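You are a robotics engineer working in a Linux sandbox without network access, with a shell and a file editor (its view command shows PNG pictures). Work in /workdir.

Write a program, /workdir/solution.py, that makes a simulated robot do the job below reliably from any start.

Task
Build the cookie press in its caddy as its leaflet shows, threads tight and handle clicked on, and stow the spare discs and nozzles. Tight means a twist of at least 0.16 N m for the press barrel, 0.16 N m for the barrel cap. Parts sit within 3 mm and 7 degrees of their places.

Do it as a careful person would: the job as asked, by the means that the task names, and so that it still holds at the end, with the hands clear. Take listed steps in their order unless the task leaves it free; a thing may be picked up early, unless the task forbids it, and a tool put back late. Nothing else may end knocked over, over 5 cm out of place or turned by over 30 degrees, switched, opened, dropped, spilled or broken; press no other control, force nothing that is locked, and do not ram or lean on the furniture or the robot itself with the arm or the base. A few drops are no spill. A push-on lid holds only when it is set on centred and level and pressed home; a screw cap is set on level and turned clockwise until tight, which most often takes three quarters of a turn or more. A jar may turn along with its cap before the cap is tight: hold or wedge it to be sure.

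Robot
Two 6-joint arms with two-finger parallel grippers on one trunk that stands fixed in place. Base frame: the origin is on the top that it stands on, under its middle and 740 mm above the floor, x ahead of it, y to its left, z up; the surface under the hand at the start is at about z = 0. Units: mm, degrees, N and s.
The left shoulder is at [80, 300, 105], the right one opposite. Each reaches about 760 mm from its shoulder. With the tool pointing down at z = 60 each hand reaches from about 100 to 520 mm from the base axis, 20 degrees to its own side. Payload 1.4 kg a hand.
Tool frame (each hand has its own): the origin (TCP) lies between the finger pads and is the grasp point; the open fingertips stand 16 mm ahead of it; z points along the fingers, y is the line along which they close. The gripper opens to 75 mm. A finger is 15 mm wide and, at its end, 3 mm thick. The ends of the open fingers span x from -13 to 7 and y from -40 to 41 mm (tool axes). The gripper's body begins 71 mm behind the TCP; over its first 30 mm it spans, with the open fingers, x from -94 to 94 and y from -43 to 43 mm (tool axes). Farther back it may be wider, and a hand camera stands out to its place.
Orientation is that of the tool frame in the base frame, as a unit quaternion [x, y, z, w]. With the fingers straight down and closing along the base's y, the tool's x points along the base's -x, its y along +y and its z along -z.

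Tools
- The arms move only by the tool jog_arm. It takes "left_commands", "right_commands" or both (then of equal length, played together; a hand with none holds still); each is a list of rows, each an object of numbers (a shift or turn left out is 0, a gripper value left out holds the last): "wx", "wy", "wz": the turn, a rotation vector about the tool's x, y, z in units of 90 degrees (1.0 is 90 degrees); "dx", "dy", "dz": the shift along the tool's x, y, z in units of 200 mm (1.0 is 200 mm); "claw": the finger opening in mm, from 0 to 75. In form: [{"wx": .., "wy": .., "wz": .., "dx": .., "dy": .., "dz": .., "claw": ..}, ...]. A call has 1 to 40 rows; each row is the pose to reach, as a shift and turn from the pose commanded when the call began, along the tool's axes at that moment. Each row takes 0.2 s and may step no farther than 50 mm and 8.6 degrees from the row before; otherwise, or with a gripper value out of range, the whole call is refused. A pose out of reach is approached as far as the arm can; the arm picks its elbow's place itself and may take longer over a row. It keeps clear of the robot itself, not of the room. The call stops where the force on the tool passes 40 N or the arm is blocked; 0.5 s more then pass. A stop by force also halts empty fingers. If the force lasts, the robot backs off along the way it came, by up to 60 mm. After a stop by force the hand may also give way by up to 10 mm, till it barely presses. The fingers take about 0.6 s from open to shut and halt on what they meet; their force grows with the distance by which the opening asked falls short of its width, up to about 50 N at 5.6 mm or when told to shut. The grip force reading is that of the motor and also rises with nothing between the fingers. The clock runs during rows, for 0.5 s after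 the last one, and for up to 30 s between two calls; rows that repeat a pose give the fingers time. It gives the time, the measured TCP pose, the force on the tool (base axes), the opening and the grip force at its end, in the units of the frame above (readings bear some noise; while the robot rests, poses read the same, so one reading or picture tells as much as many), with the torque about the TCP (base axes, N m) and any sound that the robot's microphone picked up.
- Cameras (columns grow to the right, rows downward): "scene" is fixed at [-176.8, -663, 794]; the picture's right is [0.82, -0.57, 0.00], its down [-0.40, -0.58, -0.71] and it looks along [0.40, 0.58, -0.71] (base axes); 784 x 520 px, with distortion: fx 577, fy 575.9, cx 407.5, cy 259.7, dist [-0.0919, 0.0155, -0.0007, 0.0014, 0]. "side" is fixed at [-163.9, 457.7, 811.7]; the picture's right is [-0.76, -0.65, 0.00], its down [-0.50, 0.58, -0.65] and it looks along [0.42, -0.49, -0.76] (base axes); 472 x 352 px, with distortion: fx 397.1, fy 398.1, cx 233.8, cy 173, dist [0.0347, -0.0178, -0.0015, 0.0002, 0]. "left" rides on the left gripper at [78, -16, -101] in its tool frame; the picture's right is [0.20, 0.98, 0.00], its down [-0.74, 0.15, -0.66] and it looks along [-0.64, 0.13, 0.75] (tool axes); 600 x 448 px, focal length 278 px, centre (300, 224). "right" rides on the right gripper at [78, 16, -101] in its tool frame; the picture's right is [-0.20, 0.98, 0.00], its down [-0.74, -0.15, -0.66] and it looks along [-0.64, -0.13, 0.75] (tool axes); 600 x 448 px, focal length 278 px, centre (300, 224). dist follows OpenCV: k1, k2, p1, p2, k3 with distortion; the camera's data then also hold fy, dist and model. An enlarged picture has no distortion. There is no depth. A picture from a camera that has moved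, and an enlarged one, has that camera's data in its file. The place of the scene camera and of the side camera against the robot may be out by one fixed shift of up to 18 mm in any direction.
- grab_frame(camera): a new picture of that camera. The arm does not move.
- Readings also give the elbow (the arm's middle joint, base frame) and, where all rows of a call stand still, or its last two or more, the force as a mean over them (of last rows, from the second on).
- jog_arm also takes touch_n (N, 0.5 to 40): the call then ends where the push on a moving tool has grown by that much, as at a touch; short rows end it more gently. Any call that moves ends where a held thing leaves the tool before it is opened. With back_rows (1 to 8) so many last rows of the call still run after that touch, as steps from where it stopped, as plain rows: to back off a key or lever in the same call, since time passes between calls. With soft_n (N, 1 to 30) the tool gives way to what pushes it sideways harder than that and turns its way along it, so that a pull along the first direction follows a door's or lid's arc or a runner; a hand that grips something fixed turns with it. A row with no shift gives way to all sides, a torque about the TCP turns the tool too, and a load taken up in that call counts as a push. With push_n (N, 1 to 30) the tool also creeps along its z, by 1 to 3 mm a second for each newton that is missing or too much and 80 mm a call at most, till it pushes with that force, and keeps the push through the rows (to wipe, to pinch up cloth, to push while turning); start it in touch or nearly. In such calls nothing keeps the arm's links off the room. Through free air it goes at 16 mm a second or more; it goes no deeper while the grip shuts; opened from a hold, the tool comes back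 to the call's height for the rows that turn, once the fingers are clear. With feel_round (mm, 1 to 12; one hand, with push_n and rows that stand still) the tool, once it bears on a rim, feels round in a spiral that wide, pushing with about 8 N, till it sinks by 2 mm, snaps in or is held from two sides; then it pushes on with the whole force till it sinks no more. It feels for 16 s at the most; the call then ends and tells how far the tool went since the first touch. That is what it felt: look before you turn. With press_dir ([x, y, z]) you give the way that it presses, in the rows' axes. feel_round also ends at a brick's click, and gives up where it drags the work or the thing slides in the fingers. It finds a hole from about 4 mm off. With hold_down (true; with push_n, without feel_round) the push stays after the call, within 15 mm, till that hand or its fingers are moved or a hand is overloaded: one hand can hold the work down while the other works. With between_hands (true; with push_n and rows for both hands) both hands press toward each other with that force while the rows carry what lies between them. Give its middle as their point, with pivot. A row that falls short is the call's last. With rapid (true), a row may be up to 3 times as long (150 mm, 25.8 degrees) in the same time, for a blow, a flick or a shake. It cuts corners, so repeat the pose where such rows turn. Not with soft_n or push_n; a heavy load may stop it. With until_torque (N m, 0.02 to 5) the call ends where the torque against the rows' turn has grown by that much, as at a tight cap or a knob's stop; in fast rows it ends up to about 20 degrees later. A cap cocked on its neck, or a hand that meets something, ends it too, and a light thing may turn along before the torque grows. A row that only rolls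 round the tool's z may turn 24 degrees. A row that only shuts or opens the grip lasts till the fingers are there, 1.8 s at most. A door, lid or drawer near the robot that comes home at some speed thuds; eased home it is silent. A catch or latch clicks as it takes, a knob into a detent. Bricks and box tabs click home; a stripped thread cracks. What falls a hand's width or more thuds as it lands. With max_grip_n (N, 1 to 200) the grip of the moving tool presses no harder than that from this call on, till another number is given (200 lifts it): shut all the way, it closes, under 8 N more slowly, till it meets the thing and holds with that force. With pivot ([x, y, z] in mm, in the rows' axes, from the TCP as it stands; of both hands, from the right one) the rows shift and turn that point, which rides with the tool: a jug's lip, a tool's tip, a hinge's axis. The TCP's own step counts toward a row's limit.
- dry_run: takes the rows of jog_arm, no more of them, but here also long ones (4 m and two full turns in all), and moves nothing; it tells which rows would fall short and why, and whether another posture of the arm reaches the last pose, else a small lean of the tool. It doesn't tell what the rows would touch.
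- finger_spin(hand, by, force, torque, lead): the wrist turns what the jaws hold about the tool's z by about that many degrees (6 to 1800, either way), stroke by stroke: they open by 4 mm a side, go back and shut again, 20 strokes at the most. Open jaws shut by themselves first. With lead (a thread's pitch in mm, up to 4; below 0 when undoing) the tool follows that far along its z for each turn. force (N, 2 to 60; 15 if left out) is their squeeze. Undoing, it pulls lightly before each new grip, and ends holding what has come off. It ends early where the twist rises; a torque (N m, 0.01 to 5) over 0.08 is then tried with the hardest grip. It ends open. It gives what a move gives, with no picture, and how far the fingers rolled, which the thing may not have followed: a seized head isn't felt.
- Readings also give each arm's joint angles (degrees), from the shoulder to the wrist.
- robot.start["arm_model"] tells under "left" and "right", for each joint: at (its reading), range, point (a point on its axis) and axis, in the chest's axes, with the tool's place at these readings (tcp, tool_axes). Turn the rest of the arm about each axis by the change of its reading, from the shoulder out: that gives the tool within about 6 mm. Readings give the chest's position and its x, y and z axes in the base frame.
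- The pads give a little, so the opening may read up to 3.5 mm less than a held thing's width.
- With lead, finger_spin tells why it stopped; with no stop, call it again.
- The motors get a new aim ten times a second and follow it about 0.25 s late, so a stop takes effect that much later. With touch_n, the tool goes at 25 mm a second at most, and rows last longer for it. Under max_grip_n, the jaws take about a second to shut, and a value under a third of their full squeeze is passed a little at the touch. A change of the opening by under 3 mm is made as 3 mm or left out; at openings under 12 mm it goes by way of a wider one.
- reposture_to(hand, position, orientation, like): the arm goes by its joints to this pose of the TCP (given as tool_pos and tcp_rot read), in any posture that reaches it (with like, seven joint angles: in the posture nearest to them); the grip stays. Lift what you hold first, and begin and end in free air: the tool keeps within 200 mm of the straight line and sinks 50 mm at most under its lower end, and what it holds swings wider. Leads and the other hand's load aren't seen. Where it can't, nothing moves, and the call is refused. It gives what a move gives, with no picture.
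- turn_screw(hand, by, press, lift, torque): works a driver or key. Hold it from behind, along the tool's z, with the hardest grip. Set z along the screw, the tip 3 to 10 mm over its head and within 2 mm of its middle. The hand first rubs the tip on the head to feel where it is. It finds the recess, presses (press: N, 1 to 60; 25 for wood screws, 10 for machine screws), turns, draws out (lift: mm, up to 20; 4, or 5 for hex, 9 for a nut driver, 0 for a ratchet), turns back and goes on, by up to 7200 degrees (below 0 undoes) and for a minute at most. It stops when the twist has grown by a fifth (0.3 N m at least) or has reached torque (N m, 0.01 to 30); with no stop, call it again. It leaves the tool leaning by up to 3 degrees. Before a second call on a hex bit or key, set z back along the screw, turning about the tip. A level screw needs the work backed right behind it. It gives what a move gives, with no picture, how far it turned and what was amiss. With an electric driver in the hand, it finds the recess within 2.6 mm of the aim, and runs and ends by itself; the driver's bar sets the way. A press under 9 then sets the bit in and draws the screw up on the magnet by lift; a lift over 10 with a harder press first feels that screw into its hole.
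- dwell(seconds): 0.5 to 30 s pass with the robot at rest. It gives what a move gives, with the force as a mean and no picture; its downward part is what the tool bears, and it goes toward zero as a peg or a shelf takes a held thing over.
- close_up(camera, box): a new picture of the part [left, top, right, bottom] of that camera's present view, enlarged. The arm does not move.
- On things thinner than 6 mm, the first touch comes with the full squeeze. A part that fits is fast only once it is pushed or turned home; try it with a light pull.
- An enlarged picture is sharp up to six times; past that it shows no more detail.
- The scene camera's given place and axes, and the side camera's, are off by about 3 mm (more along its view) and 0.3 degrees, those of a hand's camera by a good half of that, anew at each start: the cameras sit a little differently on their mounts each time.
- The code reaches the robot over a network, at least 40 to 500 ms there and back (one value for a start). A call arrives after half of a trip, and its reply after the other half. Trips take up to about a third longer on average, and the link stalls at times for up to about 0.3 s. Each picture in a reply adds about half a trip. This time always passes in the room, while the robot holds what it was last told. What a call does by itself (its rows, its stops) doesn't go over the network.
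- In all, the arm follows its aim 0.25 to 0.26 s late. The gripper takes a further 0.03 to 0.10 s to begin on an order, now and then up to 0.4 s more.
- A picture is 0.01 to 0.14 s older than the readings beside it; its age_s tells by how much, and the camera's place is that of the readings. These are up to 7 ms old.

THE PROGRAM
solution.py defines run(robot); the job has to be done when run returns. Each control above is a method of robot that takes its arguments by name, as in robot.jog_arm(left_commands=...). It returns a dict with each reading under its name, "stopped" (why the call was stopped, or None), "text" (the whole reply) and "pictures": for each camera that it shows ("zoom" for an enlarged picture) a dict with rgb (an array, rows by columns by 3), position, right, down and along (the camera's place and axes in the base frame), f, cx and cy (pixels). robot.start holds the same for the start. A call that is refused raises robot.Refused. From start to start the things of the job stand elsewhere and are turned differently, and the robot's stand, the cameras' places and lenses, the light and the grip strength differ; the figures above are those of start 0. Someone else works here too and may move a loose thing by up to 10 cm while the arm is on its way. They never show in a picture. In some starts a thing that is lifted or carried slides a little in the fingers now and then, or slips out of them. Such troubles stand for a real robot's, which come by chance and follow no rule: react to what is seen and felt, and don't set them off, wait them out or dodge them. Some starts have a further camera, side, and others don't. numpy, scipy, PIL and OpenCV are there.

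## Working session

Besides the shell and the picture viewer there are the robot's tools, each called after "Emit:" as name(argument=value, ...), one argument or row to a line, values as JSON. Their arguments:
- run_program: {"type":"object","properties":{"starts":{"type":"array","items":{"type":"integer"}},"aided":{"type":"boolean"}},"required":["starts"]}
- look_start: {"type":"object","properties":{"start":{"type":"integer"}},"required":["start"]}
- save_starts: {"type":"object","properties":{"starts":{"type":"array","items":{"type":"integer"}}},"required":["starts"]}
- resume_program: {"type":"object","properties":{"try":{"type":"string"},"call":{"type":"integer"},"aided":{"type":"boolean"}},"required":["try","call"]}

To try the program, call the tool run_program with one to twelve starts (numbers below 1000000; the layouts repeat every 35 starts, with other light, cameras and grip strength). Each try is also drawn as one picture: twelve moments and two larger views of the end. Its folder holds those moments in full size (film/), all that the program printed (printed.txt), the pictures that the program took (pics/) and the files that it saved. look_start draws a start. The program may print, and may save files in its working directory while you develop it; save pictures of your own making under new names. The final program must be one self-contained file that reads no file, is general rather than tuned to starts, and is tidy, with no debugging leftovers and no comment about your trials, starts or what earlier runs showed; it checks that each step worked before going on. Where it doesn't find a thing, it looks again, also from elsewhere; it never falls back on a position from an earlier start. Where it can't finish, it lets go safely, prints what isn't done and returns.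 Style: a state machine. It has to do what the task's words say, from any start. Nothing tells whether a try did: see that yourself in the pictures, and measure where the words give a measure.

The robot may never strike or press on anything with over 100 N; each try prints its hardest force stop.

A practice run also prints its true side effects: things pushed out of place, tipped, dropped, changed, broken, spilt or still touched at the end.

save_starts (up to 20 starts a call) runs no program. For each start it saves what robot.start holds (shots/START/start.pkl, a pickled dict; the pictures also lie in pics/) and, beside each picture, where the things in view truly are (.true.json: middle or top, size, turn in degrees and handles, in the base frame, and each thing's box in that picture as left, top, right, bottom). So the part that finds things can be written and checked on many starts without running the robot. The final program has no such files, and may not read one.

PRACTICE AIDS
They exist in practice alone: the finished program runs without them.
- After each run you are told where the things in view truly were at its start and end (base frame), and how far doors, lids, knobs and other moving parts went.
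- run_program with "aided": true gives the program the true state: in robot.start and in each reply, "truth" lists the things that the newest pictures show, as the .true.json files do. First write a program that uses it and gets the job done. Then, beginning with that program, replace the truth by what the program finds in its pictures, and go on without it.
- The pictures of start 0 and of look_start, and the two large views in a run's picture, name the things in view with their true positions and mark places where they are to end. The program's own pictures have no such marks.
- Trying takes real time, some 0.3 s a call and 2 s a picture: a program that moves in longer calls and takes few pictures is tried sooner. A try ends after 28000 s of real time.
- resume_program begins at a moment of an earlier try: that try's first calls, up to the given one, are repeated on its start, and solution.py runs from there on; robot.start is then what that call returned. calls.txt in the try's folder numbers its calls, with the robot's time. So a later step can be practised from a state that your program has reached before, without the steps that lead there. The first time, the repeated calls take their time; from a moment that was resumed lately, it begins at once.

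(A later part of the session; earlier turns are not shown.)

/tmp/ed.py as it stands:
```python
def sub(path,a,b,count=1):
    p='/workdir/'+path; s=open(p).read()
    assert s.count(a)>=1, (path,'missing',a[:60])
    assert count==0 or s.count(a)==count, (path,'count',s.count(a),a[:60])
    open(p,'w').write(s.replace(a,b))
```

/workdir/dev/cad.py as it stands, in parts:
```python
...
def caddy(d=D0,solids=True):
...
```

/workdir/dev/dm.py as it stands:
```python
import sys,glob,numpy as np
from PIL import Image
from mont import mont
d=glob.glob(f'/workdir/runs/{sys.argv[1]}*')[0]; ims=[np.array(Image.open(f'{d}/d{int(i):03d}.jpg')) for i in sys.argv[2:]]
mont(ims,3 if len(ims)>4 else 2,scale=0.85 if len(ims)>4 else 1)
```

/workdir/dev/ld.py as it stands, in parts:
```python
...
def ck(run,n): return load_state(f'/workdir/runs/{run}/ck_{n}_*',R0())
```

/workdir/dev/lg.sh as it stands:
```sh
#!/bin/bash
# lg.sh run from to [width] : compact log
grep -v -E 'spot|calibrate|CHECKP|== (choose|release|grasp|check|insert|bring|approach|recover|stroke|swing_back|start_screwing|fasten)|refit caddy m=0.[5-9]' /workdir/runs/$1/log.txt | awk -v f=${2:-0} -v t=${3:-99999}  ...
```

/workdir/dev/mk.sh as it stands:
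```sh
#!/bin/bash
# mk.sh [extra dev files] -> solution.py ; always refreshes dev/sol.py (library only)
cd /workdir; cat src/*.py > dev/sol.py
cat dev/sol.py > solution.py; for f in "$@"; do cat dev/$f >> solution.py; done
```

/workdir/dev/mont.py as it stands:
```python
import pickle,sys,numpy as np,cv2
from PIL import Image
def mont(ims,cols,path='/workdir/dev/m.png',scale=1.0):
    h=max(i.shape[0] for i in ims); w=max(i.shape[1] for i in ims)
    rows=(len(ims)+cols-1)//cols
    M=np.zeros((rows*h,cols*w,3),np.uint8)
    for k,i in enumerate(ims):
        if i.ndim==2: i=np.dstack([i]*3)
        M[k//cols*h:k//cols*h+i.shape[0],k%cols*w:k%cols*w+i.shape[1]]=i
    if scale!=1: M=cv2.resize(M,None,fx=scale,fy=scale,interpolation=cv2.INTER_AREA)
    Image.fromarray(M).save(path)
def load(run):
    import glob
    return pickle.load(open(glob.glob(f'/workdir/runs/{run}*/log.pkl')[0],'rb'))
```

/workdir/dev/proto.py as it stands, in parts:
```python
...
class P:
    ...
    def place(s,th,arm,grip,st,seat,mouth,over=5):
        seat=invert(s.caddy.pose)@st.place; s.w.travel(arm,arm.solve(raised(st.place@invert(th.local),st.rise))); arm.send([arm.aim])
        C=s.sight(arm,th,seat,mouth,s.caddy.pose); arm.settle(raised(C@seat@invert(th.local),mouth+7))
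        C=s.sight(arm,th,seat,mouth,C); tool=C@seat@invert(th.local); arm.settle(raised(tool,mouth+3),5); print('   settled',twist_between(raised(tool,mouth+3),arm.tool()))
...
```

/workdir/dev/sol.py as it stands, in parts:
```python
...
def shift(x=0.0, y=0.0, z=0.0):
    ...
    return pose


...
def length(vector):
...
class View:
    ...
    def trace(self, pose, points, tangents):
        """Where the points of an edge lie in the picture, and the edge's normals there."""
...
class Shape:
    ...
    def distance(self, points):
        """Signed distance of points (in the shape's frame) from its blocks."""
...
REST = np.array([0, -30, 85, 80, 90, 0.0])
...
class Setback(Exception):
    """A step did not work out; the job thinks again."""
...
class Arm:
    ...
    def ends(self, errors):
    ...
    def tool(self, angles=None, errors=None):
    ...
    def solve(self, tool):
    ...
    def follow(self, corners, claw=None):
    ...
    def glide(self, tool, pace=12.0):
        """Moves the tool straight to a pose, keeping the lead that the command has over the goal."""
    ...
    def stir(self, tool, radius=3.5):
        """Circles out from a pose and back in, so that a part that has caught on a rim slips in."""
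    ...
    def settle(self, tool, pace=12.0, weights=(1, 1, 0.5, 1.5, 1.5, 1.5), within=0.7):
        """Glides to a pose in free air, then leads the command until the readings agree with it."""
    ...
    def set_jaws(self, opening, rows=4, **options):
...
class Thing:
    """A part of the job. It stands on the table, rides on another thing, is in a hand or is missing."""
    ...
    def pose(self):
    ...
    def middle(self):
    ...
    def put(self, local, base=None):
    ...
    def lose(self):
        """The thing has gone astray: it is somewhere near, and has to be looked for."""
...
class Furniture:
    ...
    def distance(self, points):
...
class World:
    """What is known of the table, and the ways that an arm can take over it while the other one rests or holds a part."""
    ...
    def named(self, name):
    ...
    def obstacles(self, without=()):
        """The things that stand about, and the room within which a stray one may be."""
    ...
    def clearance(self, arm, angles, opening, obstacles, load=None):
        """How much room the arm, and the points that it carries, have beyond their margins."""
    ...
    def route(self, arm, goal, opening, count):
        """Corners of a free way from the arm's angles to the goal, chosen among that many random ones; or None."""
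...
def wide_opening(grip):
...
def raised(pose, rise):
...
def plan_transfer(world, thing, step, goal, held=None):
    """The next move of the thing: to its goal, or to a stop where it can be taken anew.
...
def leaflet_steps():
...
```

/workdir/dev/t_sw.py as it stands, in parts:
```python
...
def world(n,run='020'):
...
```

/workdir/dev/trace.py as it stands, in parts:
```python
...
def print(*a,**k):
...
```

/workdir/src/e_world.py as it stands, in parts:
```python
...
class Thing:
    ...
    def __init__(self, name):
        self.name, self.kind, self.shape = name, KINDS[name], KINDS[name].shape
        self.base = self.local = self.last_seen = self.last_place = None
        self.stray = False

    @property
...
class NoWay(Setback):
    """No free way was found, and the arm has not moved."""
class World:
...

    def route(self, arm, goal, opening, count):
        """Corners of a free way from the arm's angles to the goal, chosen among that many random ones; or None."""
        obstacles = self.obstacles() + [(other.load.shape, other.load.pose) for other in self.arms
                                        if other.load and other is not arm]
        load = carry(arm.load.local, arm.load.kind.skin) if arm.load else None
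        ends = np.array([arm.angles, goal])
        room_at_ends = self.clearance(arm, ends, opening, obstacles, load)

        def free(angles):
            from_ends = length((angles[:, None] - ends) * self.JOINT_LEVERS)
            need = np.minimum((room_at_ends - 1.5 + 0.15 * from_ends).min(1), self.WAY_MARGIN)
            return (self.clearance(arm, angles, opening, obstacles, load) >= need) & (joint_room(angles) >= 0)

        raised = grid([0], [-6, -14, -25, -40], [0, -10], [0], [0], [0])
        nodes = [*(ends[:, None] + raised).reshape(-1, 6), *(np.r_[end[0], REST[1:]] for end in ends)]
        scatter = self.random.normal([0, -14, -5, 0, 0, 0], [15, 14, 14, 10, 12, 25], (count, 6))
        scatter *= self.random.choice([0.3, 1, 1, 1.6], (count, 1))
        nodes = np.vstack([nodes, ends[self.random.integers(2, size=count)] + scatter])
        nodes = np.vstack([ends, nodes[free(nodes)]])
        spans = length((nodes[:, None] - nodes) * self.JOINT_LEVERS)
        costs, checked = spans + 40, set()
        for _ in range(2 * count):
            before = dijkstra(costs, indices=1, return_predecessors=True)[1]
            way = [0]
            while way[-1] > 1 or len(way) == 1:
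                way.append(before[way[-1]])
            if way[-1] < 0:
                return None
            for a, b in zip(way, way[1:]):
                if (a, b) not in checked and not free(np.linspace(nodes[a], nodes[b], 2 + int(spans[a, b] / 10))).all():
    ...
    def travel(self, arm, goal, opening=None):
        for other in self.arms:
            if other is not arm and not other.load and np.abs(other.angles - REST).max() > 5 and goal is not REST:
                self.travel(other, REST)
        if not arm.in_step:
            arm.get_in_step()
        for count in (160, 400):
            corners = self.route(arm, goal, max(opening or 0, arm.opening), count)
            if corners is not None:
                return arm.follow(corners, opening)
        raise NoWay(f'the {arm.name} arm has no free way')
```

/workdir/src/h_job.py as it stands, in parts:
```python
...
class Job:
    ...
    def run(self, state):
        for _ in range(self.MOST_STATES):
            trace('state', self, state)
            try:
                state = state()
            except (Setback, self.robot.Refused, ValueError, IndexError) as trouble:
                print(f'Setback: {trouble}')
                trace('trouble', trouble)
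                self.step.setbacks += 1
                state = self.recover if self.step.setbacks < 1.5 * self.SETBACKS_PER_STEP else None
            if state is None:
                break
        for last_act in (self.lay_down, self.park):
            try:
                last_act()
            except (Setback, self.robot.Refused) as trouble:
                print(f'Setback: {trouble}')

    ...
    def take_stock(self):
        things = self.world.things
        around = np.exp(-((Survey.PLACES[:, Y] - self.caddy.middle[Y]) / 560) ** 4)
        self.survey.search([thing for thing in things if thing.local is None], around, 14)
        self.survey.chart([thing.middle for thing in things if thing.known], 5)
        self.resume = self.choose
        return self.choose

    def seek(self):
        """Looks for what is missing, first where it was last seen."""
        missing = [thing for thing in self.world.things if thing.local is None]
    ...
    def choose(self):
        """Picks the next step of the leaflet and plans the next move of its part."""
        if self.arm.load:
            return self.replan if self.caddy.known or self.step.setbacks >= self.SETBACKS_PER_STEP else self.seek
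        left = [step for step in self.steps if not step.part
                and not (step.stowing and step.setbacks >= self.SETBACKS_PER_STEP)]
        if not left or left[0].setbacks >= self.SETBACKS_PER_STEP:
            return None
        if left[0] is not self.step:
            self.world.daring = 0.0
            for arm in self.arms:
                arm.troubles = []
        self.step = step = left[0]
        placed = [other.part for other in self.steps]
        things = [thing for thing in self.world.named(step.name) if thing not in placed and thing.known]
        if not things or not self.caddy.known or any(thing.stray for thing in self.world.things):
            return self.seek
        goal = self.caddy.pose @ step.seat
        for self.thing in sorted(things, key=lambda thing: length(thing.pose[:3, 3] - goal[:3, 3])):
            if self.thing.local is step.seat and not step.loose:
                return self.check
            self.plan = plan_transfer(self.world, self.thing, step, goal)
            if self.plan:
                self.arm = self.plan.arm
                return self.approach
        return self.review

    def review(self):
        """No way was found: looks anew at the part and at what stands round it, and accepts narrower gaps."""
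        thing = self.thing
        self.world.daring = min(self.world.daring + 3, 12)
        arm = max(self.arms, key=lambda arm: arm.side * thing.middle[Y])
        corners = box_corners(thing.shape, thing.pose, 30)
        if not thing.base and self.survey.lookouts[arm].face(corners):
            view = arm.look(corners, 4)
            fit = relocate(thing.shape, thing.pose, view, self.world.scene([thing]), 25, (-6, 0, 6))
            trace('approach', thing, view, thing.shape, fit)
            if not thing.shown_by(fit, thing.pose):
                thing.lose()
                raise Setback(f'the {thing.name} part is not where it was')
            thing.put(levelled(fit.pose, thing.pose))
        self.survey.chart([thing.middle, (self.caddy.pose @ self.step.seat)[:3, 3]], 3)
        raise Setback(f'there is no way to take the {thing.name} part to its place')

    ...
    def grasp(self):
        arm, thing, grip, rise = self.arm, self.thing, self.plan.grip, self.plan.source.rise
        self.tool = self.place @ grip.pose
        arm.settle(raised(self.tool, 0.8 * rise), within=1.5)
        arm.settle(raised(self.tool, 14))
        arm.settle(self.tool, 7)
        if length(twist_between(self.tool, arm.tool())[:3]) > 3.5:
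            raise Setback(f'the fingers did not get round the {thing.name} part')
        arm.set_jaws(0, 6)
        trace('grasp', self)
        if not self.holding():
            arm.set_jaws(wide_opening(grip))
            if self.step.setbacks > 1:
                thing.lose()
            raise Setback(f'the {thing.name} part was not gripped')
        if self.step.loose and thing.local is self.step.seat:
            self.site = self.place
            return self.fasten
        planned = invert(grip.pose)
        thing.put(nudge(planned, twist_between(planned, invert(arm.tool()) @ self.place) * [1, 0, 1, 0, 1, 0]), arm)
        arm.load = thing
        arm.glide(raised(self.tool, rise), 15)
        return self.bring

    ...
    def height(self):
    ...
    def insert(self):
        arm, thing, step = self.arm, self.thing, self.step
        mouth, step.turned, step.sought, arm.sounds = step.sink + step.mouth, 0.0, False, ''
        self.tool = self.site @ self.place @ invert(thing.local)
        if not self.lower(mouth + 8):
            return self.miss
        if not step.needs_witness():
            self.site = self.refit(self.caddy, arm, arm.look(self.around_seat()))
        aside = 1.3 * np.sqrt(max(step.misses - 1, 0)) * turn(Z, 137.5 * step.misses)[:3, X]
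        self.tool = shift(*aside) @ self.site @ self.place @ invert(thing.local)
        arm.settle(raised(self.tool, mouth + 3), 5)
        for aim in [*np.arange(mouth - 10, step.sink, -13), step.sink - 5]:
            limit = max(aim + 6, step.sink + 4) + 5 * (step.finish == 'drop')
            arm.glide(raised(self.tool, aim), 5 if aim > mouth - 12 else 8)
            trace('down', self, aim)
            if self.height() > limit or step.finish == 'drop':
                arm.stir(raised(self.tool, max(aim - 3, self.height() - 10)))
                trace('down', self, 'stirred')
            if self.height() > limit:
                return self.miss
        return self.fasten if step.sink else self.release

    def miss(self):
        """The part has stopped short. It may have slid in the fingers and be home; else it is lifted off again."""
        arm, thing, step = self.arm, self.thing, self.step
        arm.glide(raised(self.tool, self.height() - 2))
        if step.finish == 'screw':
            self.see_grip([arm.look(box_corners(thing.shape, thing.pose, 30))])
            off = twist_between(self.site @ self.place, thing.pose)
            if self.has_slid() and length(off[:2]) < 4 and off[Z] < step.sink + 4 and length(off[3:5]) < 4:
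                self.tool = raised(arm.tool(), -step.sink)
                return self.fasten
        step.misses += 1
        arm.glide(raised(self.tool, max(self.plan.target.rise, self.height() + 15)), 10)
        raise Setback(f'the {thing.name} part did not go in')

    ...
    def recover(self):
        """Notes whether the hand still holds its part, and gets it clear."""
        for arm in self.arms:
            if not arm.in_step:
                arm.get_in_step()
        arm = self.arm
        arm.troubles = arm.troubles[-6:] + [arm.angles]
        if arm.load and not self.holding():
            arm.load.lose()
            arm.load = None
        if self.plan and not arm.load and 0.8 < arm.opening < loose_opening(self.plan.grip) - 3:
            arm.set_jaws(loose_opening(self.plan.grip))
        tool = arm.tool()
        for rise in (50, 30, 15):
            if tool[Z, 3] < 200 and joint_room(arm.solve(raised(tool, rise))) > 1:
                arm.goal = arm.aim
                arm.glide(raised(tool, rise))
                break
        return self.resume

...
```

```bash
cd /workdir; for r in runs/03[012]_start*; do echo "$(basename $r): $(awk '/== insert red/{f=1} /== choose/{f=0} f' $r/log.txt | grep -E 'down|check red' | head -3 | sed 's/^[0-9]* *//; s/  */ /g; s/\[ /[/g; s/\[[0-9]*\] check red/ck/; s/down//; s/err.*tilt/tilt/' | awk '{printf "%s | ", $0}' | cut -c1-260)"; done; grep -n "def ring_shape" -A16 src/c_shapes.py; dev/lg.sh 032_start15 499 700 | head -30
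```

```text
030_start7: 
031_start12:  -5.0 [0.4 -0.2 3.6 -0.1 -0.1 -0.1] [2.9 -2.3 8. ]  |  stirred [0.1 -0.1 3.5 -0.5 -0.7 -0.2] [0.2 -0.5 5. ]  | == check red t=636.4 real=1034 | 
031_start14:  -5.0 [-0.1 0.6 4.4 -0.4 -0.4 -0. ] [2.3 -2.1 5.8]  |  stirred [-0.2 0.8 4.6 -0.8 -1. 0.1] [-0.4 0.2 2.9]  | == check red t=674.9 real=1122 | 
031_start2:  -5.0 [-0.6 0.8 6. -0.5 -0. 0. ] [2.9 -5.2 6. ]  |  stirred [-0.4 0.8 5.8 -0.8 -0.5 0. ] [0.5 0.4 3.1]  | == check red t=621.2 real=1074 | 
031_start24:  -5.0 [0.4 -1. 4.5 -0.2 -0.2 -0.2] [3.8 -1.3 10.7]  |  stirred [0.4 -0.5 4.4 -0.2 -0.9 -0.1] [-0.4 0.5 8.1]  | == check red t=673.2 real=1142 | 
031_start3:  -5.0 [0.4 -0.1 6.6 0.1 -0.2 0. ] [3.7 -2.9 11. ]  |  stirred [0.3 -0.2 7. -0.7 -0.7 -0. ] [-0.3 1.1 5.7]  | == check red t=722.3 real=1177 | 
031_start5:  -5.0 [0.1 -2. 4.7 -0.4 -0.2 -0.2] [0.9 -1.5 4. ]  |  stirred [0.2 -1.5 4.8 -0.8 -0.5 -0.2] [-1.3 1.3 3.3]  | == check red t=666.0 real=1060 | 
031_start7:  -5.0 [-0.9 -0.4 4.6 -0.5 -0.2 0.1] [2.7 -3.9 7.3]  |  stirred [0.1 0.1 4.3 -0.9 -0.6 0.5] [-1.3 2.1 2.7]  | == check red t=1082.2 real=1671 | 
031_start8: 
032_start1:  -5.0 [0.8 -0. 4.2 0.3 0. -0.2] [2.1 0.1 8.7]  |  stirred [0.1 0.5 4.7 0.7 -0.7 -0. ] [-0.6 -1. 7.4]  | == check red t=782.4 real=1032 | 
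032_start10:  -5.0 [-0.5 -0.7 4.6 -0.4 0. 0.1] [0.7 -2.9 8. ]  |  stirred [-0.4 -0.5 4.6 -1.1 -0.1 -0.1] [0. 0.6 6. ]  | == check red t=587.5 real=1540 | 
032_start11:  -5.0 [0.1 0.4 5.2 -0.1 -0.2 0. ] [1.9 0. 10.2]  |  stirred [-0.1 0.2 5.1 0.1 -0.8 0. ] [0.6 0.6 9.5]  | == check red t=692.0 real=913 | 
032_start13:  -5.0 [-0.2 0.9 3.8 0.1 -0.1 0.1] [1.9 -4.2 7.9]  |  stirred [-0.9 0.9 3.7 -0.7 -0.6 0. ] [-1.1 0.8 3.4]  | == check red t=704.0 real=997 | 
032_start15:  -5.0 [-0.2 -0. 1.9 -0.3 0. -0.1] [1. -2.8 5.5]  |  stirred [1.1 -4. 1.9 -1.2 -0.8 -0. ] [-1.1 2.4 2. ]  | == check red t=937.5 real=1374 | 
032_start16:  -5.0 [0.4 0.2 3.8 -0.2 -0.2 -0. ] [3.8 -3. 6.1]  |  stirred [0.4 0.5 3.9 -0.6 -0.4 -0.1] [-0.9 1.1 3.5]  | == check red t=695.7 real=974 | 
032_start4:  -5.0 [0.8 -1.6 3.5 -0.6 -0.5 -0.1] [0.4 -2.1 6.8]  |  stirred [0.8 -1.5 3.4 -0.6 -0.8 -0. ] [0.8 -0.3 4.1]  | == check red t=596.9 real=877 | 
032_start9:  -5.0 [1. -1.7 2.5 -0.6 -0.5 -0.1] [0.1 -1. 1.9]  |  stirred [2.8 -3.8 2.3 -1.3 -1. 0.1] [-0.5 -1.1 2.9]  | == check red t=710.8 real=916 | 
74:def ring_shape():
75-    shape = Shape()
76-    foot, shoulder = hexagon(26, 0), hexagon(26, 19)
77-    for loop in (foot, shoulder):
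78-        shape.loop(loop, 4.0)
79-    for start, end in zip(foot, shoulder):
80-        shape.line(start, end, 4.0)
81-    shape.solid(np.vstack([foot, shoulder]), 'black')
82-    shape.lathe([(23.5, 19), (23.5, 28)], 'black')
83-    shape.block(0, 19, 28)
84-    shape.block(19, 28, 23.5)
85-    return shape
86-
87-
88-def barrel_shape():
89-    shape = Shape()
90-    shape.lathe([(27.5, 0), (27.5, 14)], 'steel')
499 plan red right lean 0 final 46 from [297.3 -128.6 41.4]
501 [120] refit caddy m=0.47 moved [0.6 2.8 -1.9 0.2 -0.3 0.3] 
501 [121] approach red m=0.41 moved [-1.3 0.1 -1.9] err [-0.9 -1.9 -1.5] tilt 0 incaddy [1 0 41]
512 grasp 45.6 [0.3 -0.3 -1.7 0 0.1 0.1]
513 !! the red part was not gripped
514 == seek red
539 plan red right lean 0 final 49 from [297.9 -125.8 41.4]
542 [123] approach red m=0.00 moved [-0.2 -0.1 -1.8] err [0.1 -2.1 -1.4] tilt 0 incaddy [1 0 41]
542 !! the red part is not where it was
543 == seek red
569 plan red right lean 0 final 50 from [296.2 -127 41.4]
572 [124] refit caddy m=0.42 moved [1.5 1.3 -1.9 0.1 -0.3 -0.1] 
572 [125] approach red m=0.77 moved [-0.3 1.7 -1.7] err [0.1 -0.3 -1.3] tilt 0 incaddy [1 0 41]
583 grasp 45.2 [0.2 0.1 0.1 -0.1 0 -0.3]
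584 !! the red part was not gripped
587 !! Not done: red, barrel, plunger, cap, handle
587 clock 03:22:40 rss 431awk: fatal: cannot open file `runs/030_start7/log.txt' for reading: No such file or directory
```

```bash
cd /workdir/dev; export OMP_NUM_THREADS=1; cat ld.py; ls ../runs/032_start10 | grep ck_ | head -20; cat > n10.py <<'EOF'
from ld import *
job=ck('032_start10',179); w=job.world
step=job.steps[4]; goal=job.caddy.pose@step.seat
for th in w.named('nozzle'):
    p=plan_transfer(w,th,step,goal)
    print(th.middle, None if p is None else (p.arm.name,p.grip.lean,p.cost,p.final))
th=min(w.named('nozzle'),key=lambda t:t.middle[0]); p=plan_transfer(w,th,step,goal); arm=p.arm
g=arm.solve(raised(p.source.place@p.grip.pose,p.source.rise)); print('goal',g,'now',arm.angles,arm.opening,wide_opening(p.grip))
ob=w.obstacles()
print('room',w.clearance(arm,np.array([arm.angles,g]),46,ob), 'no obstacles',w.clearance(arm,np.array([arm.angles,g]),46,[]))
for d in ([0,-6,0],[0,-14,0],[0,-25,0],[0,-6,-10],[0,-14,-10],[0,-25,-10],[-10,0,0],[10,0,0],[-20,0,0],[0,0,-10],[0,0,10],[0,-10,10]):
    a=g+np.r_[d,0,0,0]; print(d,w.clearance(arm,np.linspace(g,a,6),46,ob))
for c in (160,400): print(w.route(arm,g,46,c))
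print([ (a.name,a.angles) for a in w.arms])
EOF
python n10.py
```

```text
import sys,glob,os
os.environ['OMP_NUM_THREADS']='1'
import numpy as np
src=''.join(open(f).read() for f in sorted(glob.glob('/workdir/src/*.py')))+open('/workdir/dev/ck.py').read()
exec(src,globals())
def trace(*a,**k): pass
np.set_printoptions(suppress=True,linewidth=200,precision=1)
class R0:
    n=0
def ck(run,n): return load_state(f'/workdir/runs/{run}/ck_{n}_*',R0())
ck_123_choose_blue.pkl
ck_150_choose_yellow.pkl
ck_179_choose_purple.pkl
ck_181_choose_nozzle.pkl
ck_207_choose_ring.pkl
ck_231_choose_red.pkl
ck_257_choose_barrel.pkl
ck_277_choose_barrel.pkl
ck_29_take_stock_green.pkl
ck_338_choose_barrel.pkl
ck_374_choose_plunger.pkl
ck_378_choose_cap.pkl
ck_382_choose_cap.pkl
ck_388_choose_cap.pkl
ck_396_choose_cap.pkl
ck_461_choose_cap.pkl
ck_492_choose_handle.pkl
ck_65_choose_green.pkl
ck_92_choose_green.pkl
[246.4 348.   20. ] ('left', -15, np.float64(26.44816758734437), True)
[178.2 321.4  20. ] ('left', 0, np.float64(16.373805199661923), True)
[13.6 71.8 20. ] ('left', -30, np.float64(68.52515251095049), True)
[406.8 -12.3  20. ] None
goal [135.5 -16.8 140.1  51.3 119.6 -96.9] now [90.1 31.2 58.3 78.8 80.5 82.7] 12.0 46
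room [26.8  0.3] no obstacles [26.8  0.3]
[0, -6, 0] [ 0.3 -0.2 -0.7 -1.1 -1.3  0.7]
[0, -14, 0] [ 0.3 -0.8  0.   5.4  9.8 10.1]
[0, -25, 0] [ 0.3 -0.9  9.1 10.3 15.6 20.7]
[0, -6, -10] [  0.3  -7.3  -4.2  -9.4 -10.5 -10.9]
[0, -14, -10] [  0.3  -4.7  -4.2  -9.3 -10.  -10. ]
[0, -25, -10] [ 0.3  1.1 -2.8 -3.9  1.8 12.4]
[-10, 0, 0] [ 0.3 -1.7 -3.3 -1.6  1.4  4.4]
[10, 0, 0] [ 0.3  2.5  5.1  9.1 13.7 19.3]
[-20, 0, 0] [ 0.3 -3.3  1.4  6.4  4.4 -1.9]
[0, 0, -10] [  0.3  -6.9  -9.6  -9.6  -7.9 -10.7]
[0, 0, 10] [ 0.3  7.7 -2.2 -0.8  6.5  1. ]
[0, -10, 10] [ 0.3  6.6 10.7  7.2  5.9  9.5]
None
None
[('left', array([90.1, 31.2, 58.3, 78.8, 80.5, 82.7])), ('right', array([  0.1, -30.1,  85.1,  79.9,  89.9,   0.3]))]
```

```bash
cd /workdir/dev; python dm.py 032_start15 79 80 81 82; grep -E '^3(10|1[0-9]) ' ../runs/032_start15/log.txt | cut -c1-150
```

```text
310    [79] refit caddy m=0.76 moved [ 1.6  1.2 -1.1  0.4  0.2 -0.9] 
310    [80] in hand nozzle m=0.66 moved [-1.8  3.   2.1 -0.  -1.   0. ] err [-3.8  5.6  1.3] tilt 1 incaddy [114. -21.  89.]
310 == insert nozzle t=None real=827
316    [81] refit caddy m=0.73 moved [ 2.2  1.  -1.1  0.4  0.1  0.1] 
```

View /workdir/dev/m.png

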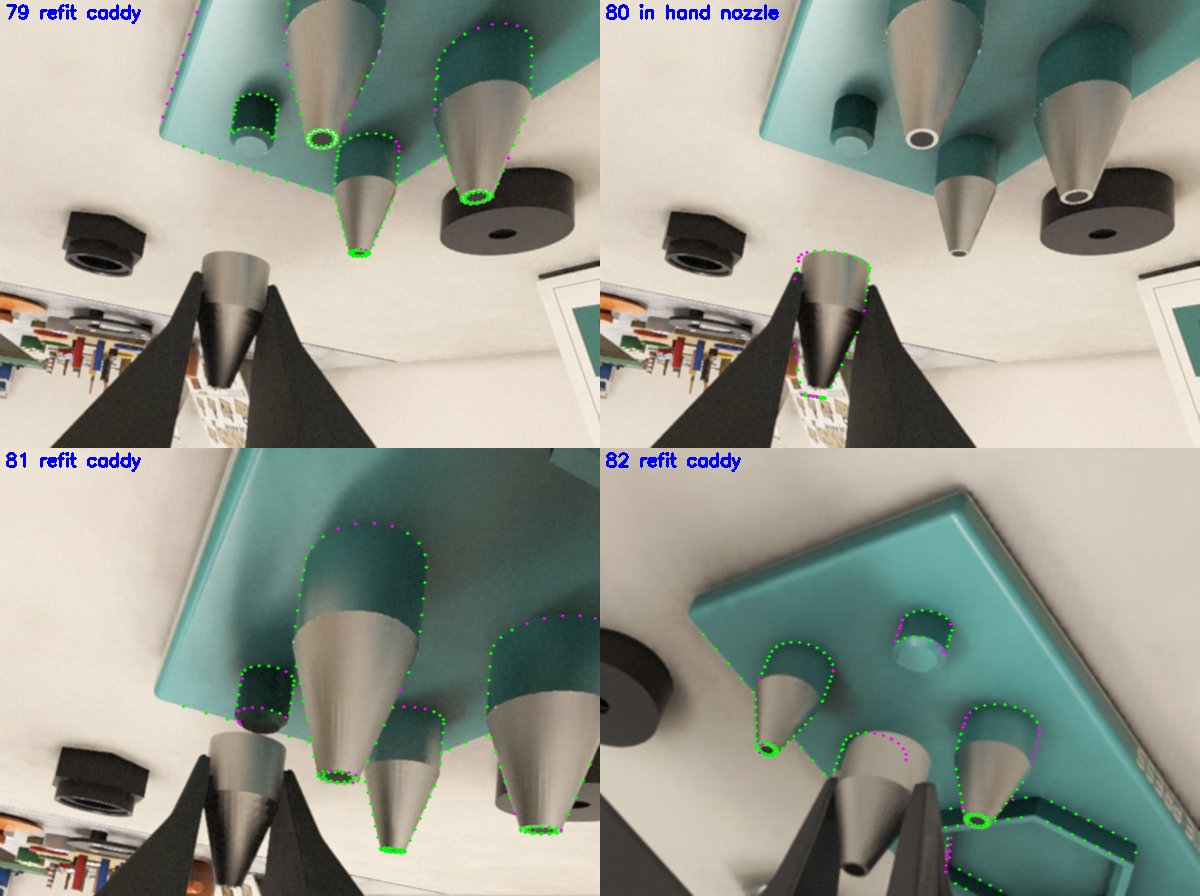

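```bash
cd /workdir/dev; export OMP_NUM_THREADS=1; cat > n10.py <<'EOF'
from ld import *
import time
job=ck('032_start10',179); w=job.world
step=job.steps[4]; goal=job.caddy.pose@step.seat
th=min(w.named('nozzle'),key=lambda t:t.middle[0]); p=plan_transfer(w,th,step,goal); arm=p.arm
g=arm.solve(raised(p.source.place@p.grip.pose,p.source.rise))
for m in (14,8,4):
  World.WAY_MARGIN=m
  for c in (160,400):
    t=time.time(); r=[w.route(arm,g,46,c) for _ in range(3)]; print(m,c,[None if x is None else len(x) for x in r],round(time.time()-t))
print(r[0])
for d in (0,3,6):
  w.daring=d; p=plan_transfer(w,th,step,goal); print(d,p.arm.name,p.grip.lean,p.cost,arm.solve(raised(p.source.place@p.grip.pose,p.source.rise)))
F=w.furniture
for z in (20,60,100,140):
  print(z); 
  for x in range(-80,140,20): print(x,''.join('#' if F.distance(np.array([[x,y,z]]))[0]<3 else '.' for y in range(-100,300,10)))
EOF
python n10.py
```

```text
14 160 [None, None, None] 12
14 400 [None, None, None] 33
8 160 [None, None, None] 12
8 400 [None, None, None] 34
4 160 [None, None, None] 14
4 400 [None, None, None] 35
None
0 left -30 68.52515251095049 [135.5 -16.8 140.1  51.3 119.6 -96.9]
3 left -15 52.275173757811345 [ 124.5  -15.4  132.7   57.3  104.2 -102.5]
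6 right -15 35.637677471289685 [ 80.4 -14.6 132.8  57.3  74.   99.1]
20
-80 ........................................
-60 ........................................
-40 ........#####...........................
-20 ......#########.........................
0 ......#########.........................
20 ......#########.........................
40 ........#####...........................
60 ........................................
80 ........................................
100 ........................................
120 ........................................
60
-80 ........................................
-60 ........................................
-40 ........#####...........................
-20 ......#########.........................
0 ......#########.........................
20 ......#########.........................
40 ........#####...........................
60 ........................................
80 ........................................
100 ........................................
120 ........................................
100
-80 ........................................
-60 ........................................
-40 .........###............................
-20 .......#######..........................
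0 ........#####...........................
20 ........................................
40 ........................................
60 ........................................
80 ........................................
100 ........................................
120 ........................................
140
-80 ........................................
-60 ........................................
-40 ........#####...........................
-20 .......#######..........................
0 ........#####...........................
20 ........................................
40 ........................................
60 ........................................
80 ........................................
100 ........................................
120 ........................................
```

```bash
cd /workdir/dev; export OMP_NUM_THREADS=1; cat > n10.py <<'EOF'
from ld import *
import time
job=ck('032_start10',179); w=job.world
step=job.steps[4]; goal=job.caddy.pose@step.seat
th=min(w.named('nozzle'),key=lambda t:t.middle[0]); p=plan_transfer(w,th,step,goal); arm=p.arm
g=arm.solve(raised(p.source.place@p.grip.pose,p.source.rise)); ob=w.obstacles()
way=[g,g+[0,-25,0,0,0,0],np.r_[135,REST[1:]],np.r_[90,REST[1:]],arm.angles]
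for a,b in zip(way,way[1:]): print(a,b,w.clearance(arm,np.linspace(a,b,10),46,ob))
print(w.route(arm,np.r_[135,REST[1:]],46,160))
print(w.route(arm,g+[0,-25,0,0,0,0],46,160))
arm.angles=np.r_[135,REST[1:]]
print(w.route(arm,g,46,160))
EOF
python n10.py
```

```text
[135.5 -16.8 140.1  51.3 119.6 -96.9] [135.5 -41.8 140.1  51.3 119.6 -96.9] [ 0.3 -0.8 -0.1  5.3  9.8 10.1 11.4 14.8 18.6 20.7]
[135.5 -41.8 140.1  51.3 119.6 -96.9] [135. -30.  85.  80.  90.   0.] [20.7 21.5 25.  30.  30.  30.  30.  30.  30.  30. ]
[135. -30.  85.  80.  90.   0.] [ 90. -30.  85.  80.  90.   0.] [30. 30. 30. 30. 30. 30. 30. 30. 30. 30.]
[ 90. -30.  85.  80.  90.   0.] [90.1 31.2 58.3 78.8 80.5 82.7] [ 30.   30.   30.   30.   29.    0.6 -36.2 -28.3  14.   26.8]
None
None
[[135.7 -23.7 143.7  52.7 116.  -96.6]
 [135.5 -16.8 140.1  51.3 119.6 -96.9]]
```

```bash
cd /workdir; export OMP_NUM_THREADS=1; cat > /tmp/e2.py <<'EOF'
exec(open('/tmp/ed.py').read())
sub('src/e_world.py',"""    def route(self, arm, goal, opening, count):
        \"\"\"Corners of a free way from the arm's angles to the goal, chosen among that many random ones; or None.\"\"\"""","""    def route(self, arm, start, goal, opening):
        \"\"\"Corners of a free way between two sets of joint angles, or None.\"\"\"""")
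sub('src/e_world.py',"ends = np.array([arm.angles, goal])","ends = np.array([start, goal])")
sub('src/e_world.py',"""[15, 14, 14, 10, 12, 25], (count, 6))
        scatter *= self.random.choice([0.3, 1, 1, 1.6], (count, 1))
        nodes = np.vstack([nodes, ends[self.random.integers(2, size=count)] + scatter])""","""[15, 14, 14, 10, 12, 25], (160, 6))
        scatter *= self.random.choice([0.4, 1, 1, 1.6], (160, 1))
        nodes = np.vstack([nodes, np.repeat(ends, 80, 0) + scatter])""")
sub('src/e_world.py',"range(2 * count)","range(250)")
sub('src/e_world.py',"""        for count in (160, 400):
            corners = self.route(arm, goal, max(opening or 0, arm.opening), count)
            if corners is not None:
                return arm.follow(corners, opening)
        raise NoWay(f'the {arm.name} arm has no free way')
""","""        for stops in ([goal], [REST, goal], [goal]):
            legs = [self.route(arm, start, end, max(opening or 0, arm.opening)) for start, end in zip([arm.angles, *stops], stops)]
            if all(leg is not None for leg in legs):
                return arm.follow(np.vstack(legs), opening)
        arm.troubles.append(goal)
        raise NoWay(f'the {arm.name} arm has no free way')
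""")
sub('src/e_world.py',"""        self.stray = False
""","""        self.stray, self.setbacks = False, 0
""")
sub('src/h_job.py',"""                self.step.setbacks += 1
                state = self.recover""","""                self.step.setbacks += 1
                if isinstance(trouble, NoWay):
                    self.world.daring = min(self.world.daring + 3, 12)
                state = self.recover""")
sub('src/h_job.py',"""        thing = self.thing
        self.world.daring = min(self.world.daring + 3, 12)
""","""        thing = self.thing
""")
sub('src/h_job.py',"""No way was found: looks anew at the part and at what stands round it, and accepts narrower gaps.""","""No way was found: looks anew at the part and at what stands round it.""")
sub('src/h_job.py',"""raise Setback(f'there is no way to take""","""raise NoWay(f'there is no way to take""")
sub('src/h_job.py',"""key=lambda thing: length(thing.pose[:3, 3] - goal[:3, 3])):""","""key=lambda thing: (thing.setbacks // 4, length(thing.pose[:3, 3] - goal[:3, 3]))):""")
sub('src/h_job.py',"""        arm.troubles = arm.troubles[-6:] + [arm.angles]
""","""        arm.troubles = arm.troubles[-8:] + [arm.angles]
        if self.thing:
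            self.thing.setbacks += 1
""")
EOF
python /tmp/e2.py; sed -n '/def route/,$p' src/e_world.py | head -24; cd dev;  cat > n10.py <<'EOF'
from ld import *
import time
job=ck('032_start10',179); w=job.world
step=job.steps[4]; goal=job.caddy.pose@step.seat
th=min(w.named('nozzle'),key=lambda t:t.middle[0]); p=plan_transfer(w,th,step,goal); arm=p.arm
g=arm.solve(raised(p.source.place@p.grip.pose,p.source.rise)); ob=w.obstacles()
for _ in range(4):
  t=time.time(); print([None if r is None else len(r) for r in (w.route(arm,arm.angles,g,46),w.route(arm,arm.angles,REST,46),w.route(arm,REST,g,46))],time.time()-t)
EOF
python n10.py
```

```text
    def route(self, arm, start, goal, opening):
        """Corners of a free way between two sets of joint angles, or None."""
        obstacles = self.obstacles() + [(other.load.shape, other.load.pose) for other in self.arms
                                        if other.load and other is not arm]
        load = carry(arm.load.local, arm.load.kind.skin) if arm.load else None
        ends = np.array([start, goal])
        room_at_ends = self.clearance(arm, ends, opening, obstacles, load)

        def free(angles):
            from_ends = length((angles[:, None] - ends) * self.JOINT_LEVERS)
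            need = np.minimum((room_at_ends - 1.5 + 0.15 * from_ends).min(1), self.WAY_MARGIN)
            return (self.clearance(arm, angles, opening, obstacles, load) >= need) & (joint_room(angles) >= 0)

        raised = grid([0], [-6, -14, -25, -40], [0, -10], [0], [0], [0])
        nodes = [*(ends[:, None] + raised).reshape(-1, 6), *(np.r_[end[0], REST[1:]] for end in ends)]
        scatter = self.random.normal([0, -14, -5, 0, 0, 0], [15, 14, 14, 10, 12, 25], (160, 6))
        scatter *= self.random.choice([0.4, 1, 1, 1.6], (160, 1))
        nodes = np.vstack([nodes, np.repeat(ends, 80, 0) + scatter])
        nodes = np.vstack([ends, nodes[free(nodes)]])
        spans = length((nodes[:, None] - nodes) * self.JOINT_LEVERS)
        costs, checked = spans + 40, set()
        for _ in range(250):
            before = dijkstra(costs, indices=1, return_predecessors=True)[1]
            way = [0]
[None, 1, 3] 4.425428867340088
[None, 1, 2] 3.898907423019409
[None, 1, 2] 4.0014684200286865
[None, 1, 2] 3.8824732303619385
```

```bash
cd /workdir; export OMP_NUM_THREADS=1; cat > /tmp/e3.py <<'EOF'
exec(open('/tmp/ed.py').read())
sub('src/h_job.py',"""                arm.stir(raised(self.tool, max(aim - 3, self.height() - 10)))
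                trace('down', self, 'stirred')
""","""                self.jiggle(aim, limit)
""")
sub('src/h_job.py',"""    def miss(self):
""","""    def jiggle(self, aim, limit):
        \"\"\"Stirs the part on its mate; once more if the soft joints let the circles drift and it has not slipped in.\"\"\"
        arm = self.arm
        for _ in range(2):
            arm.stir(raised(self.tool, max(aim - 3, self.height() - 10)))
            trace('down', self, 'stirred')
            drift = (arm.tool() - self.tool)[:2, 3]
            if length(drift) < 2 or (self.height() <= limit and self.step.finish != 'drop'):
                return
            arm.goal = arm.solve(shift(*drift) @ arm.tool(arm.goal))

    def coax(self):
        \"\"\"Drags a disc that lies askew on the ring into its recess, with the shut fingertips.\"\"\"
        arm, rise = self.arm, self.plan.source.rise
        self.tool = self.place @ self.plan.grip.pose
        self.thing.put(self.step.seat, self.caddy)
        home = shift(*(self.thing.pose - self.place)[:2, 3]) @ self.tool
        arm.set_jaws(0)
        arm.settle(raised(self.tool, 12))
        arm.glide(raised(self.tool, -2), 5)
        arm.stir(raised(home, -2))
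        trace('down', self, 'coaxed')
        arm.glide(raised(home, rise))
        return self.check

    def miss(self):
""")
sub('src/h_job.py',"""            return self.choose
        return self.grasp
""","""            return self.choose
        nearly_home = length((self.place - self.caddy.pose @ self.step.seat)[:3, 3]) < 10
        return self.coax if nearly_home and self.step.finish == 'drop' else self.grasp
""")
sub('src/h_job.py',"""            if self.step.setbacks > 1:
                thing.lose()
""","""            if thing.base is self.caddy and not self.step.loose:
                thing.put(self.step.seat, self.caddy)
            elif self.step.setbacks > 1:
                thing.lose()
""")
EOF
python /tmp/e3.py; cat dev/rs.py; ls runs/032_start15 | grep ck_4
```

```text
import glob as _g
RESUME=open('/workdir/dev/resume.txt').read().strip()
_ls=load_state
def load_state(path,robot):
    job=_ls(path,robot)
    for s,n in zip(job.steps,leaflet_steps()):
        for k,v in vars(n).items():
            if k not in vars(s) or k in('mouth','leans','lift','play'): setattr(s,k,v)
    for t in job.world.things: t.__dict__.setdefault('last_place',None)
    for a in job.arms: a.__dict__.setdefault('troubles',[]); a.sounds=''
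    return job
ck_414_choose_ring.pkl
ck_447_choose_red.pkl
ck_462_choose_red.pkl
ck_474_choose_red.pkl
ck_499_choose_red.pkl
```

```bash
cd /workdir; cat > dev/rs.py <<'EOF'

import glob as _g
RESUME=open('/workdir/dev/resume.txt').read().strip()
_ls=load_state
def load_state(path,robot):
    job=_ls(path,robot)
    for s,n in zip(job.steps,leaflet_steps()):
        for k,v in vars(n).items():
            if k not in vars(s) or k in('mouth','leans','lift','play'): setattr(s,k,v)
    for t in job.world.things:
        for k,v in vars(Thing(t.name)).items(): t.__dict__.setdefault(k,v)
    job.world.__dict__.setdefault('daring',0.0)
    for a in job.arms: a.__dict__.setdefault('troubles',[]); a.sounds=''
    return job
EOF
echo "/workdir/runs/032_start15/ck_447_choose_red.pkl" > dev/resume.txt; dev/mk.sh ck.py trace.py rs.py
```

```text
(no output)
```

Emit:
resume_program(
  try="032_start15",
  call=447,
  aided=true,
)

```text
start 15: the program ran to its end; ended at 1832 s after 384 calls; force stops 0; side effects: none; picture: runs/033_start15/film.png
truly, at the start (base frame, mm): cookie press caddy middle [300.0, -120.0, 14.0], turned -90.0 degrees; six-sided foot ring middle [238.0, -418.0, 14.0], turned 113.0 degrees; red pattern disc middle [345.0, 158.0, 18.0], turned -77.0 degrees; green pattern disc middle [445.0, 150.0, 26.0], turned -77.0 degrees; blue pattern disc middle [387.0, 197.0, 26.0], turned -77.0 degrees; yellow pattern disc middle [401.0, 139.0, 26.0], turned -77.0 degrees; purple pattern disc middle [431.0, 208.0, 26.0], turned -77.0 degrees; plunger middle [139.0, -432.0, 80.0], turned -32.0 degrees; icing nozzle middle [260.0, 236.0, 20.0], turned 83.0 degrees; icing nozzle middle [214.0, -118.0, 20.0], turned -74.0 degrees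; icing nozzle middle [95.0, 97.0, 20.0], turned -78.0 degrees; icing nozzle middle [367.0, 318.0, 20.0], turned -133.0 degrees; press barrel middle [427.0, -45.0, 25.0], turned -99.0 degrees; barrel cap middle [411.0, -247.0, 9.0], turned 65.0 degrees; plunger handle middle [125.0, -113.0, 14.0], turned 173.0 degrees; drilled rail middle [350.0, 390.0, 12.0], turned 0.0 degrees
truly, at the end (base frame, mm): cookie press caddy middle [300.0, -120.0, 14.0], turned -90.0 degrees; six-sided foot ring middle [300.0, -120.0, 28.0], turned 149.0 degrees; red pattern disc middle [300.0, -120.0, 41.0], turned -106.0 degrees; green pattern disc middle [323.0, -2.0, 34.0], turned -89.0 degrees; blue pattern disc middle [324.0, -58.0, 34.0], turned -90.0 degrees; yellow pattern disc middle [279.0, -4.0, 34.0], turned -90.0 degrees; purple pattern disc middle [281.0, -57.0, 34.0], turned 90.0 degrees; plunger middle [299.0, -120.0, 123.0], turned 84.0 degrees; icing nozzle middle [324.0, -234.0, 34.0], turned 8.0 degrees; icing nozzle middle [324.0, -186.0, 34.0], turned -104.0 degrees; icing nozzle middle [279.0, -186.0, 34.0], turned -144.0 degrees; icing nozzle middle [278.0, -234.0, 34.0], turned 112.0 degrees; press barrel middle [300.0, -120.0, 95.0], turned -109.0 degrees; barrel cap middle [300.0, -120.0, 155.0], turned 47.0 degrees; plunger handle middle [299.0, -120.0, 205.0], turned -164.0 degrees; square post middle [370.0, 470.0, 93.0], turned -90.0 degrees
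Setback: the red part is not in its place
Setback: the red part is not in its place
Setback: the red part is not in its place
Setback: the red part is not in its place
Setback: the red part is not in its place
Setback: the red part is not in its place
Setback: the red part is not in its place
Setback: the red part is not in its place
Setback: the red part is not in its place
Setback: the cap part is not where it was
The press is built and the spare parts are stowed.
```

```bash
cd /workdir; dev/lg.sh 033_start15 440 580 | head -70
```

```text
447 plan red right lean 0 final 43 from [298.8 -127.3 41.4]
450 [1] approach red m=0.71 moved [-0.2 0.3 -1.3] err [0.2 0.3 -2.9] tilt 5 incaddy [3 0 43]
450 == coax red
455 down coaxed [-0.3 1.5 5 0.1 -0.6 0 ] [-0.5 -1.1 4.8] 
457 [3] check red m=0.73 off [-0.6 -2.4 1.9 -4.1 -0.3 0 ] err [-0.6 0.6 -0.1] tilt 5 incaddy [3 0 43]
459 [5] check red m=0.64 off [-1.1 -2.7 0.6 -2.1 -4.4 0 ] err [-1 0.3 -1.4] tilt 5 incaddy [3 0 43]
461 [7] check red m=0.54 off [-0.3 -3.5 0.8 1.3 0.9 0 ] err [-0.3 -0.5 -1.2] tilt 5 incaddy [3 0 43]
461 !! the red part is not in its place
463 plan red right lean 0 final 42 from [298.4 -125.7 41.8]
465 [9] approach red m=0.65 moved [-0.1 0.8 -1.1] err [-0.3 0.3 -2.3] tilt 5 incaddy [3 0 43]
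465 == coax red
472 down coaxed [0.6 1.3 4.6 -0.6 -0.5 0 ] [0.8 0.1 5.3] 
474 [11] check red m=0.70 off [-0.7 -2.4 2.1 -4.3 -0.3 0 ] err [-0.6 0.6 0.1] tilt 5 incaddy [3 0 43]
476 [13] check red m=0.60 off [-0.5 -2.5 0.4 -1 -3.3 0 ] err [-0.5 0.5 -1.6] tilt 5 incaddy [3 0 43]
478 [15] check red m=0.73 off [-0.6 -2 1.8 -3.8 0.3 0 ] err [-0.6 1 -0.2] tilt 5 incaddy [3 0 43]
478 !! the red part is not in its place
480 plan red right lean 0 final 43 from [297.2 -127.6 42.8]
482 [17] approach red m=0.78 moved [0 -0.6 -1.2] err [-0.6 0.5 -1.3] tilt 5 incaddy [3 0 43]
482 == coax red
487 down coaxed [0.1 0.7 3.3 0 -0.1 0.1] [1.4 0 6 ] 
489 [19] check red m=0.71 off [-0.7 -2.4 2.1 -4.3 -0.4 0 ] err [-0.7 0.6 0.1] tilt 5 incaddy [3 0 43]
491 [21] check red m=0.63 off [-0.7 -2.5 0.8 -3.6 1.5 0 ] err [-0.6 0.5 -1.2] tilt 5 incaddy [3 0 43]
493 [23] check red m=0.65 off [-0.8 -2.6 2 -5.7 -0.7 0 ] err [-0.8 0.4 0 ] tilt 5 incaddy [3 0 43]
493 !! the red part is not in its place
494 plan red right lean 0 final 43 from [298.4 -123.8 43 ]
496 [25] approach red m=0.72 moved [0.1 0.1 -1 ] err [-0.7 0.4 -1 ] tilt 5 incaddy [3 0 43]
496 == coax red
501 down coaxed [0.2 0.6 3.3 0.1 -0.3 0.1] [0.4 1.2 4.2] 
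503 [27] check red m=0.73 off [-0.6 -2.4 1.8 -4 -0.7 0 ] err [-0.6 0.6 -0.2] tilt 5 incaddy [3 0 43]
505 [29] check red m=0.64 off [-0.2 -2.5 0.2 1.5 -0.8 0 ] err [-0.2 0.5 -1.8] tilt 5 incaddy [3 0 43]
507 [31] check red m=0.65 off [-0.5 -2.7 0.5 -0.4 -3.2 0 ] err [-0.5 0.3 -1.5] tilt 5 incaddy [3 0 43]
507 !! the red part is not in its place
509 plan red right lean 0 final 42 from [298.4 -124.7 41.5]
511 [33] approach red m=0.69 moved [0.2 -0.3 -1.6] err [-0.2 0 -3.1] tilt 5 incaddy [3 0 43]
511 == coax red
518 down coaxed [-0.2 0.2 6 0.3 -0.5 0 ] [0.1 -0.7 5.1] 
520 [35] check red m=0.73 off [-0.6 -2.3 1.9 -4.6 -0.4 0 ] err [-0.6 0.7 -0.1] tilt 5 incaddy [3 0 43]
522 [37] check red m=0.74 off [-0.5 -2.5 1.4 -4.5 0.1 0 ] err [-0.5 0.5 -0.6] tilt 5 incaddy [3 0 43]
524 [39] check red m=0.71 off [-0.7 -2.5 0.3 -1.8 -4.2 0 ] err [-0.6 0.5 -1.7] tilt 5 incaddy [3 0 43]
524 !! the red part is not in its place
526 plan red right lean 0 final 42 from [298.7 -126.7 41.3]
528 [41] approach red m=0.68 moved [0.3 -0.2 -1.2] err [-0.3 0.3 -2.9] tilt 5 incaddy [3 0 43]
528 == coax red
535 down coaxed [1.6 1.6 5.7 -0.2 -0.6 0.1] [0.4 -0.1 4.9] 
537 [43] check red m=0.75 off [-0.6 -2.3 1.8 -4.6 -0.4 0 ] err [-0.5 0.7 -0.2] tilt 5 incaddy [3 0 43]
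539 [45] check red m=0.51 off [-0.3 -3 1.2 0.4 0.8 0 ] err [-0.3 0 -0.8] tilt 5 incaddy [3 0 43]
541 [47] check red m=0.54 off [-0.9 -2.8 0.9 -1.2 -3.5 0 ] err [-0.9 0.2 -1.1] tilt 5 incaddy [3 0 43]
541 !! the red part is not in its place
543 plan red right lean 0 final 42 from [296.3 -125.7 41.9]
545 [49] approach red m=0.65 moved [0.3 0 -1.2] err [-0.6 0.3 -2.3] tilt 5 incaddy [3 0 43]
545 == coax red
552 down coaxed [0.1 0.7 5.1 0 -0.5 -0.1] [1 1.1 5.4] 
554 [51] check red m=0.72 off [-0.6 -2.3 1.9 -4.3 -0.4 0.1] err [-0.6 0.7 -0.1] tilt 4 incaddy [3 0 43]
556 [53] check red m=0.70 off [-0.3 -2.3 1.2 -4.2 0.2 0 ] err [-0.3 0.7 -0.8] tilt 4 incaddy [3 0 43]
558 [55] check red m=0.62 off [-0.8 -2.3 0.7 -3.7 1.5 0 ] err [-0.8 0.7 -1.3] tilt 4 incaddy [3 0 43]
558 !! the red part is not in its place
560 plan red right lean 0 final 43 from [294.3 -126.5 41.7]
562 [57] approach red m=0.77 moved [0.3 -0.2 -0.5] err [-0.5 0.5 -1.8] tilt 4 incaddy [3 0 43]
562 == coax red
567 down coaxed [-0.3 0.2 4.1 -0.2 -0.5 0.2] [0.5 0.2 3.6] 
569 [59] check red m=0.72 off [-0.6 -2.3 1.7 -3.9 -0.7 0 ] err [-0.6 0.7 -0.3] tilt 4 incaddy [3 0 43]
571 [61] check red m=0.56 off [-0.6 -2.6 0.4 -1.6 -4.1 0.1] err [-0.6 0.4 -1.6] tilt 4 incaddy [3 0 43]
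573 [63] check red m=0.60 off [-0.4 -2.6 0.4 1.3 -1.2 0 ] err [-0.3 0.4 -1.6] tilt 4 incaddy [3 0 43]
573 !! the red part is not in its place
574 plan red right lean 0 final 42 from [299.3 -127.5 41.4]
576 [65] approach red m=0.70 moved [-0.2 -0.2 -1 ] err [-0.5 0.2 -2.6] tilt 4 incaddy [3 0 43]
576 == coax red
```

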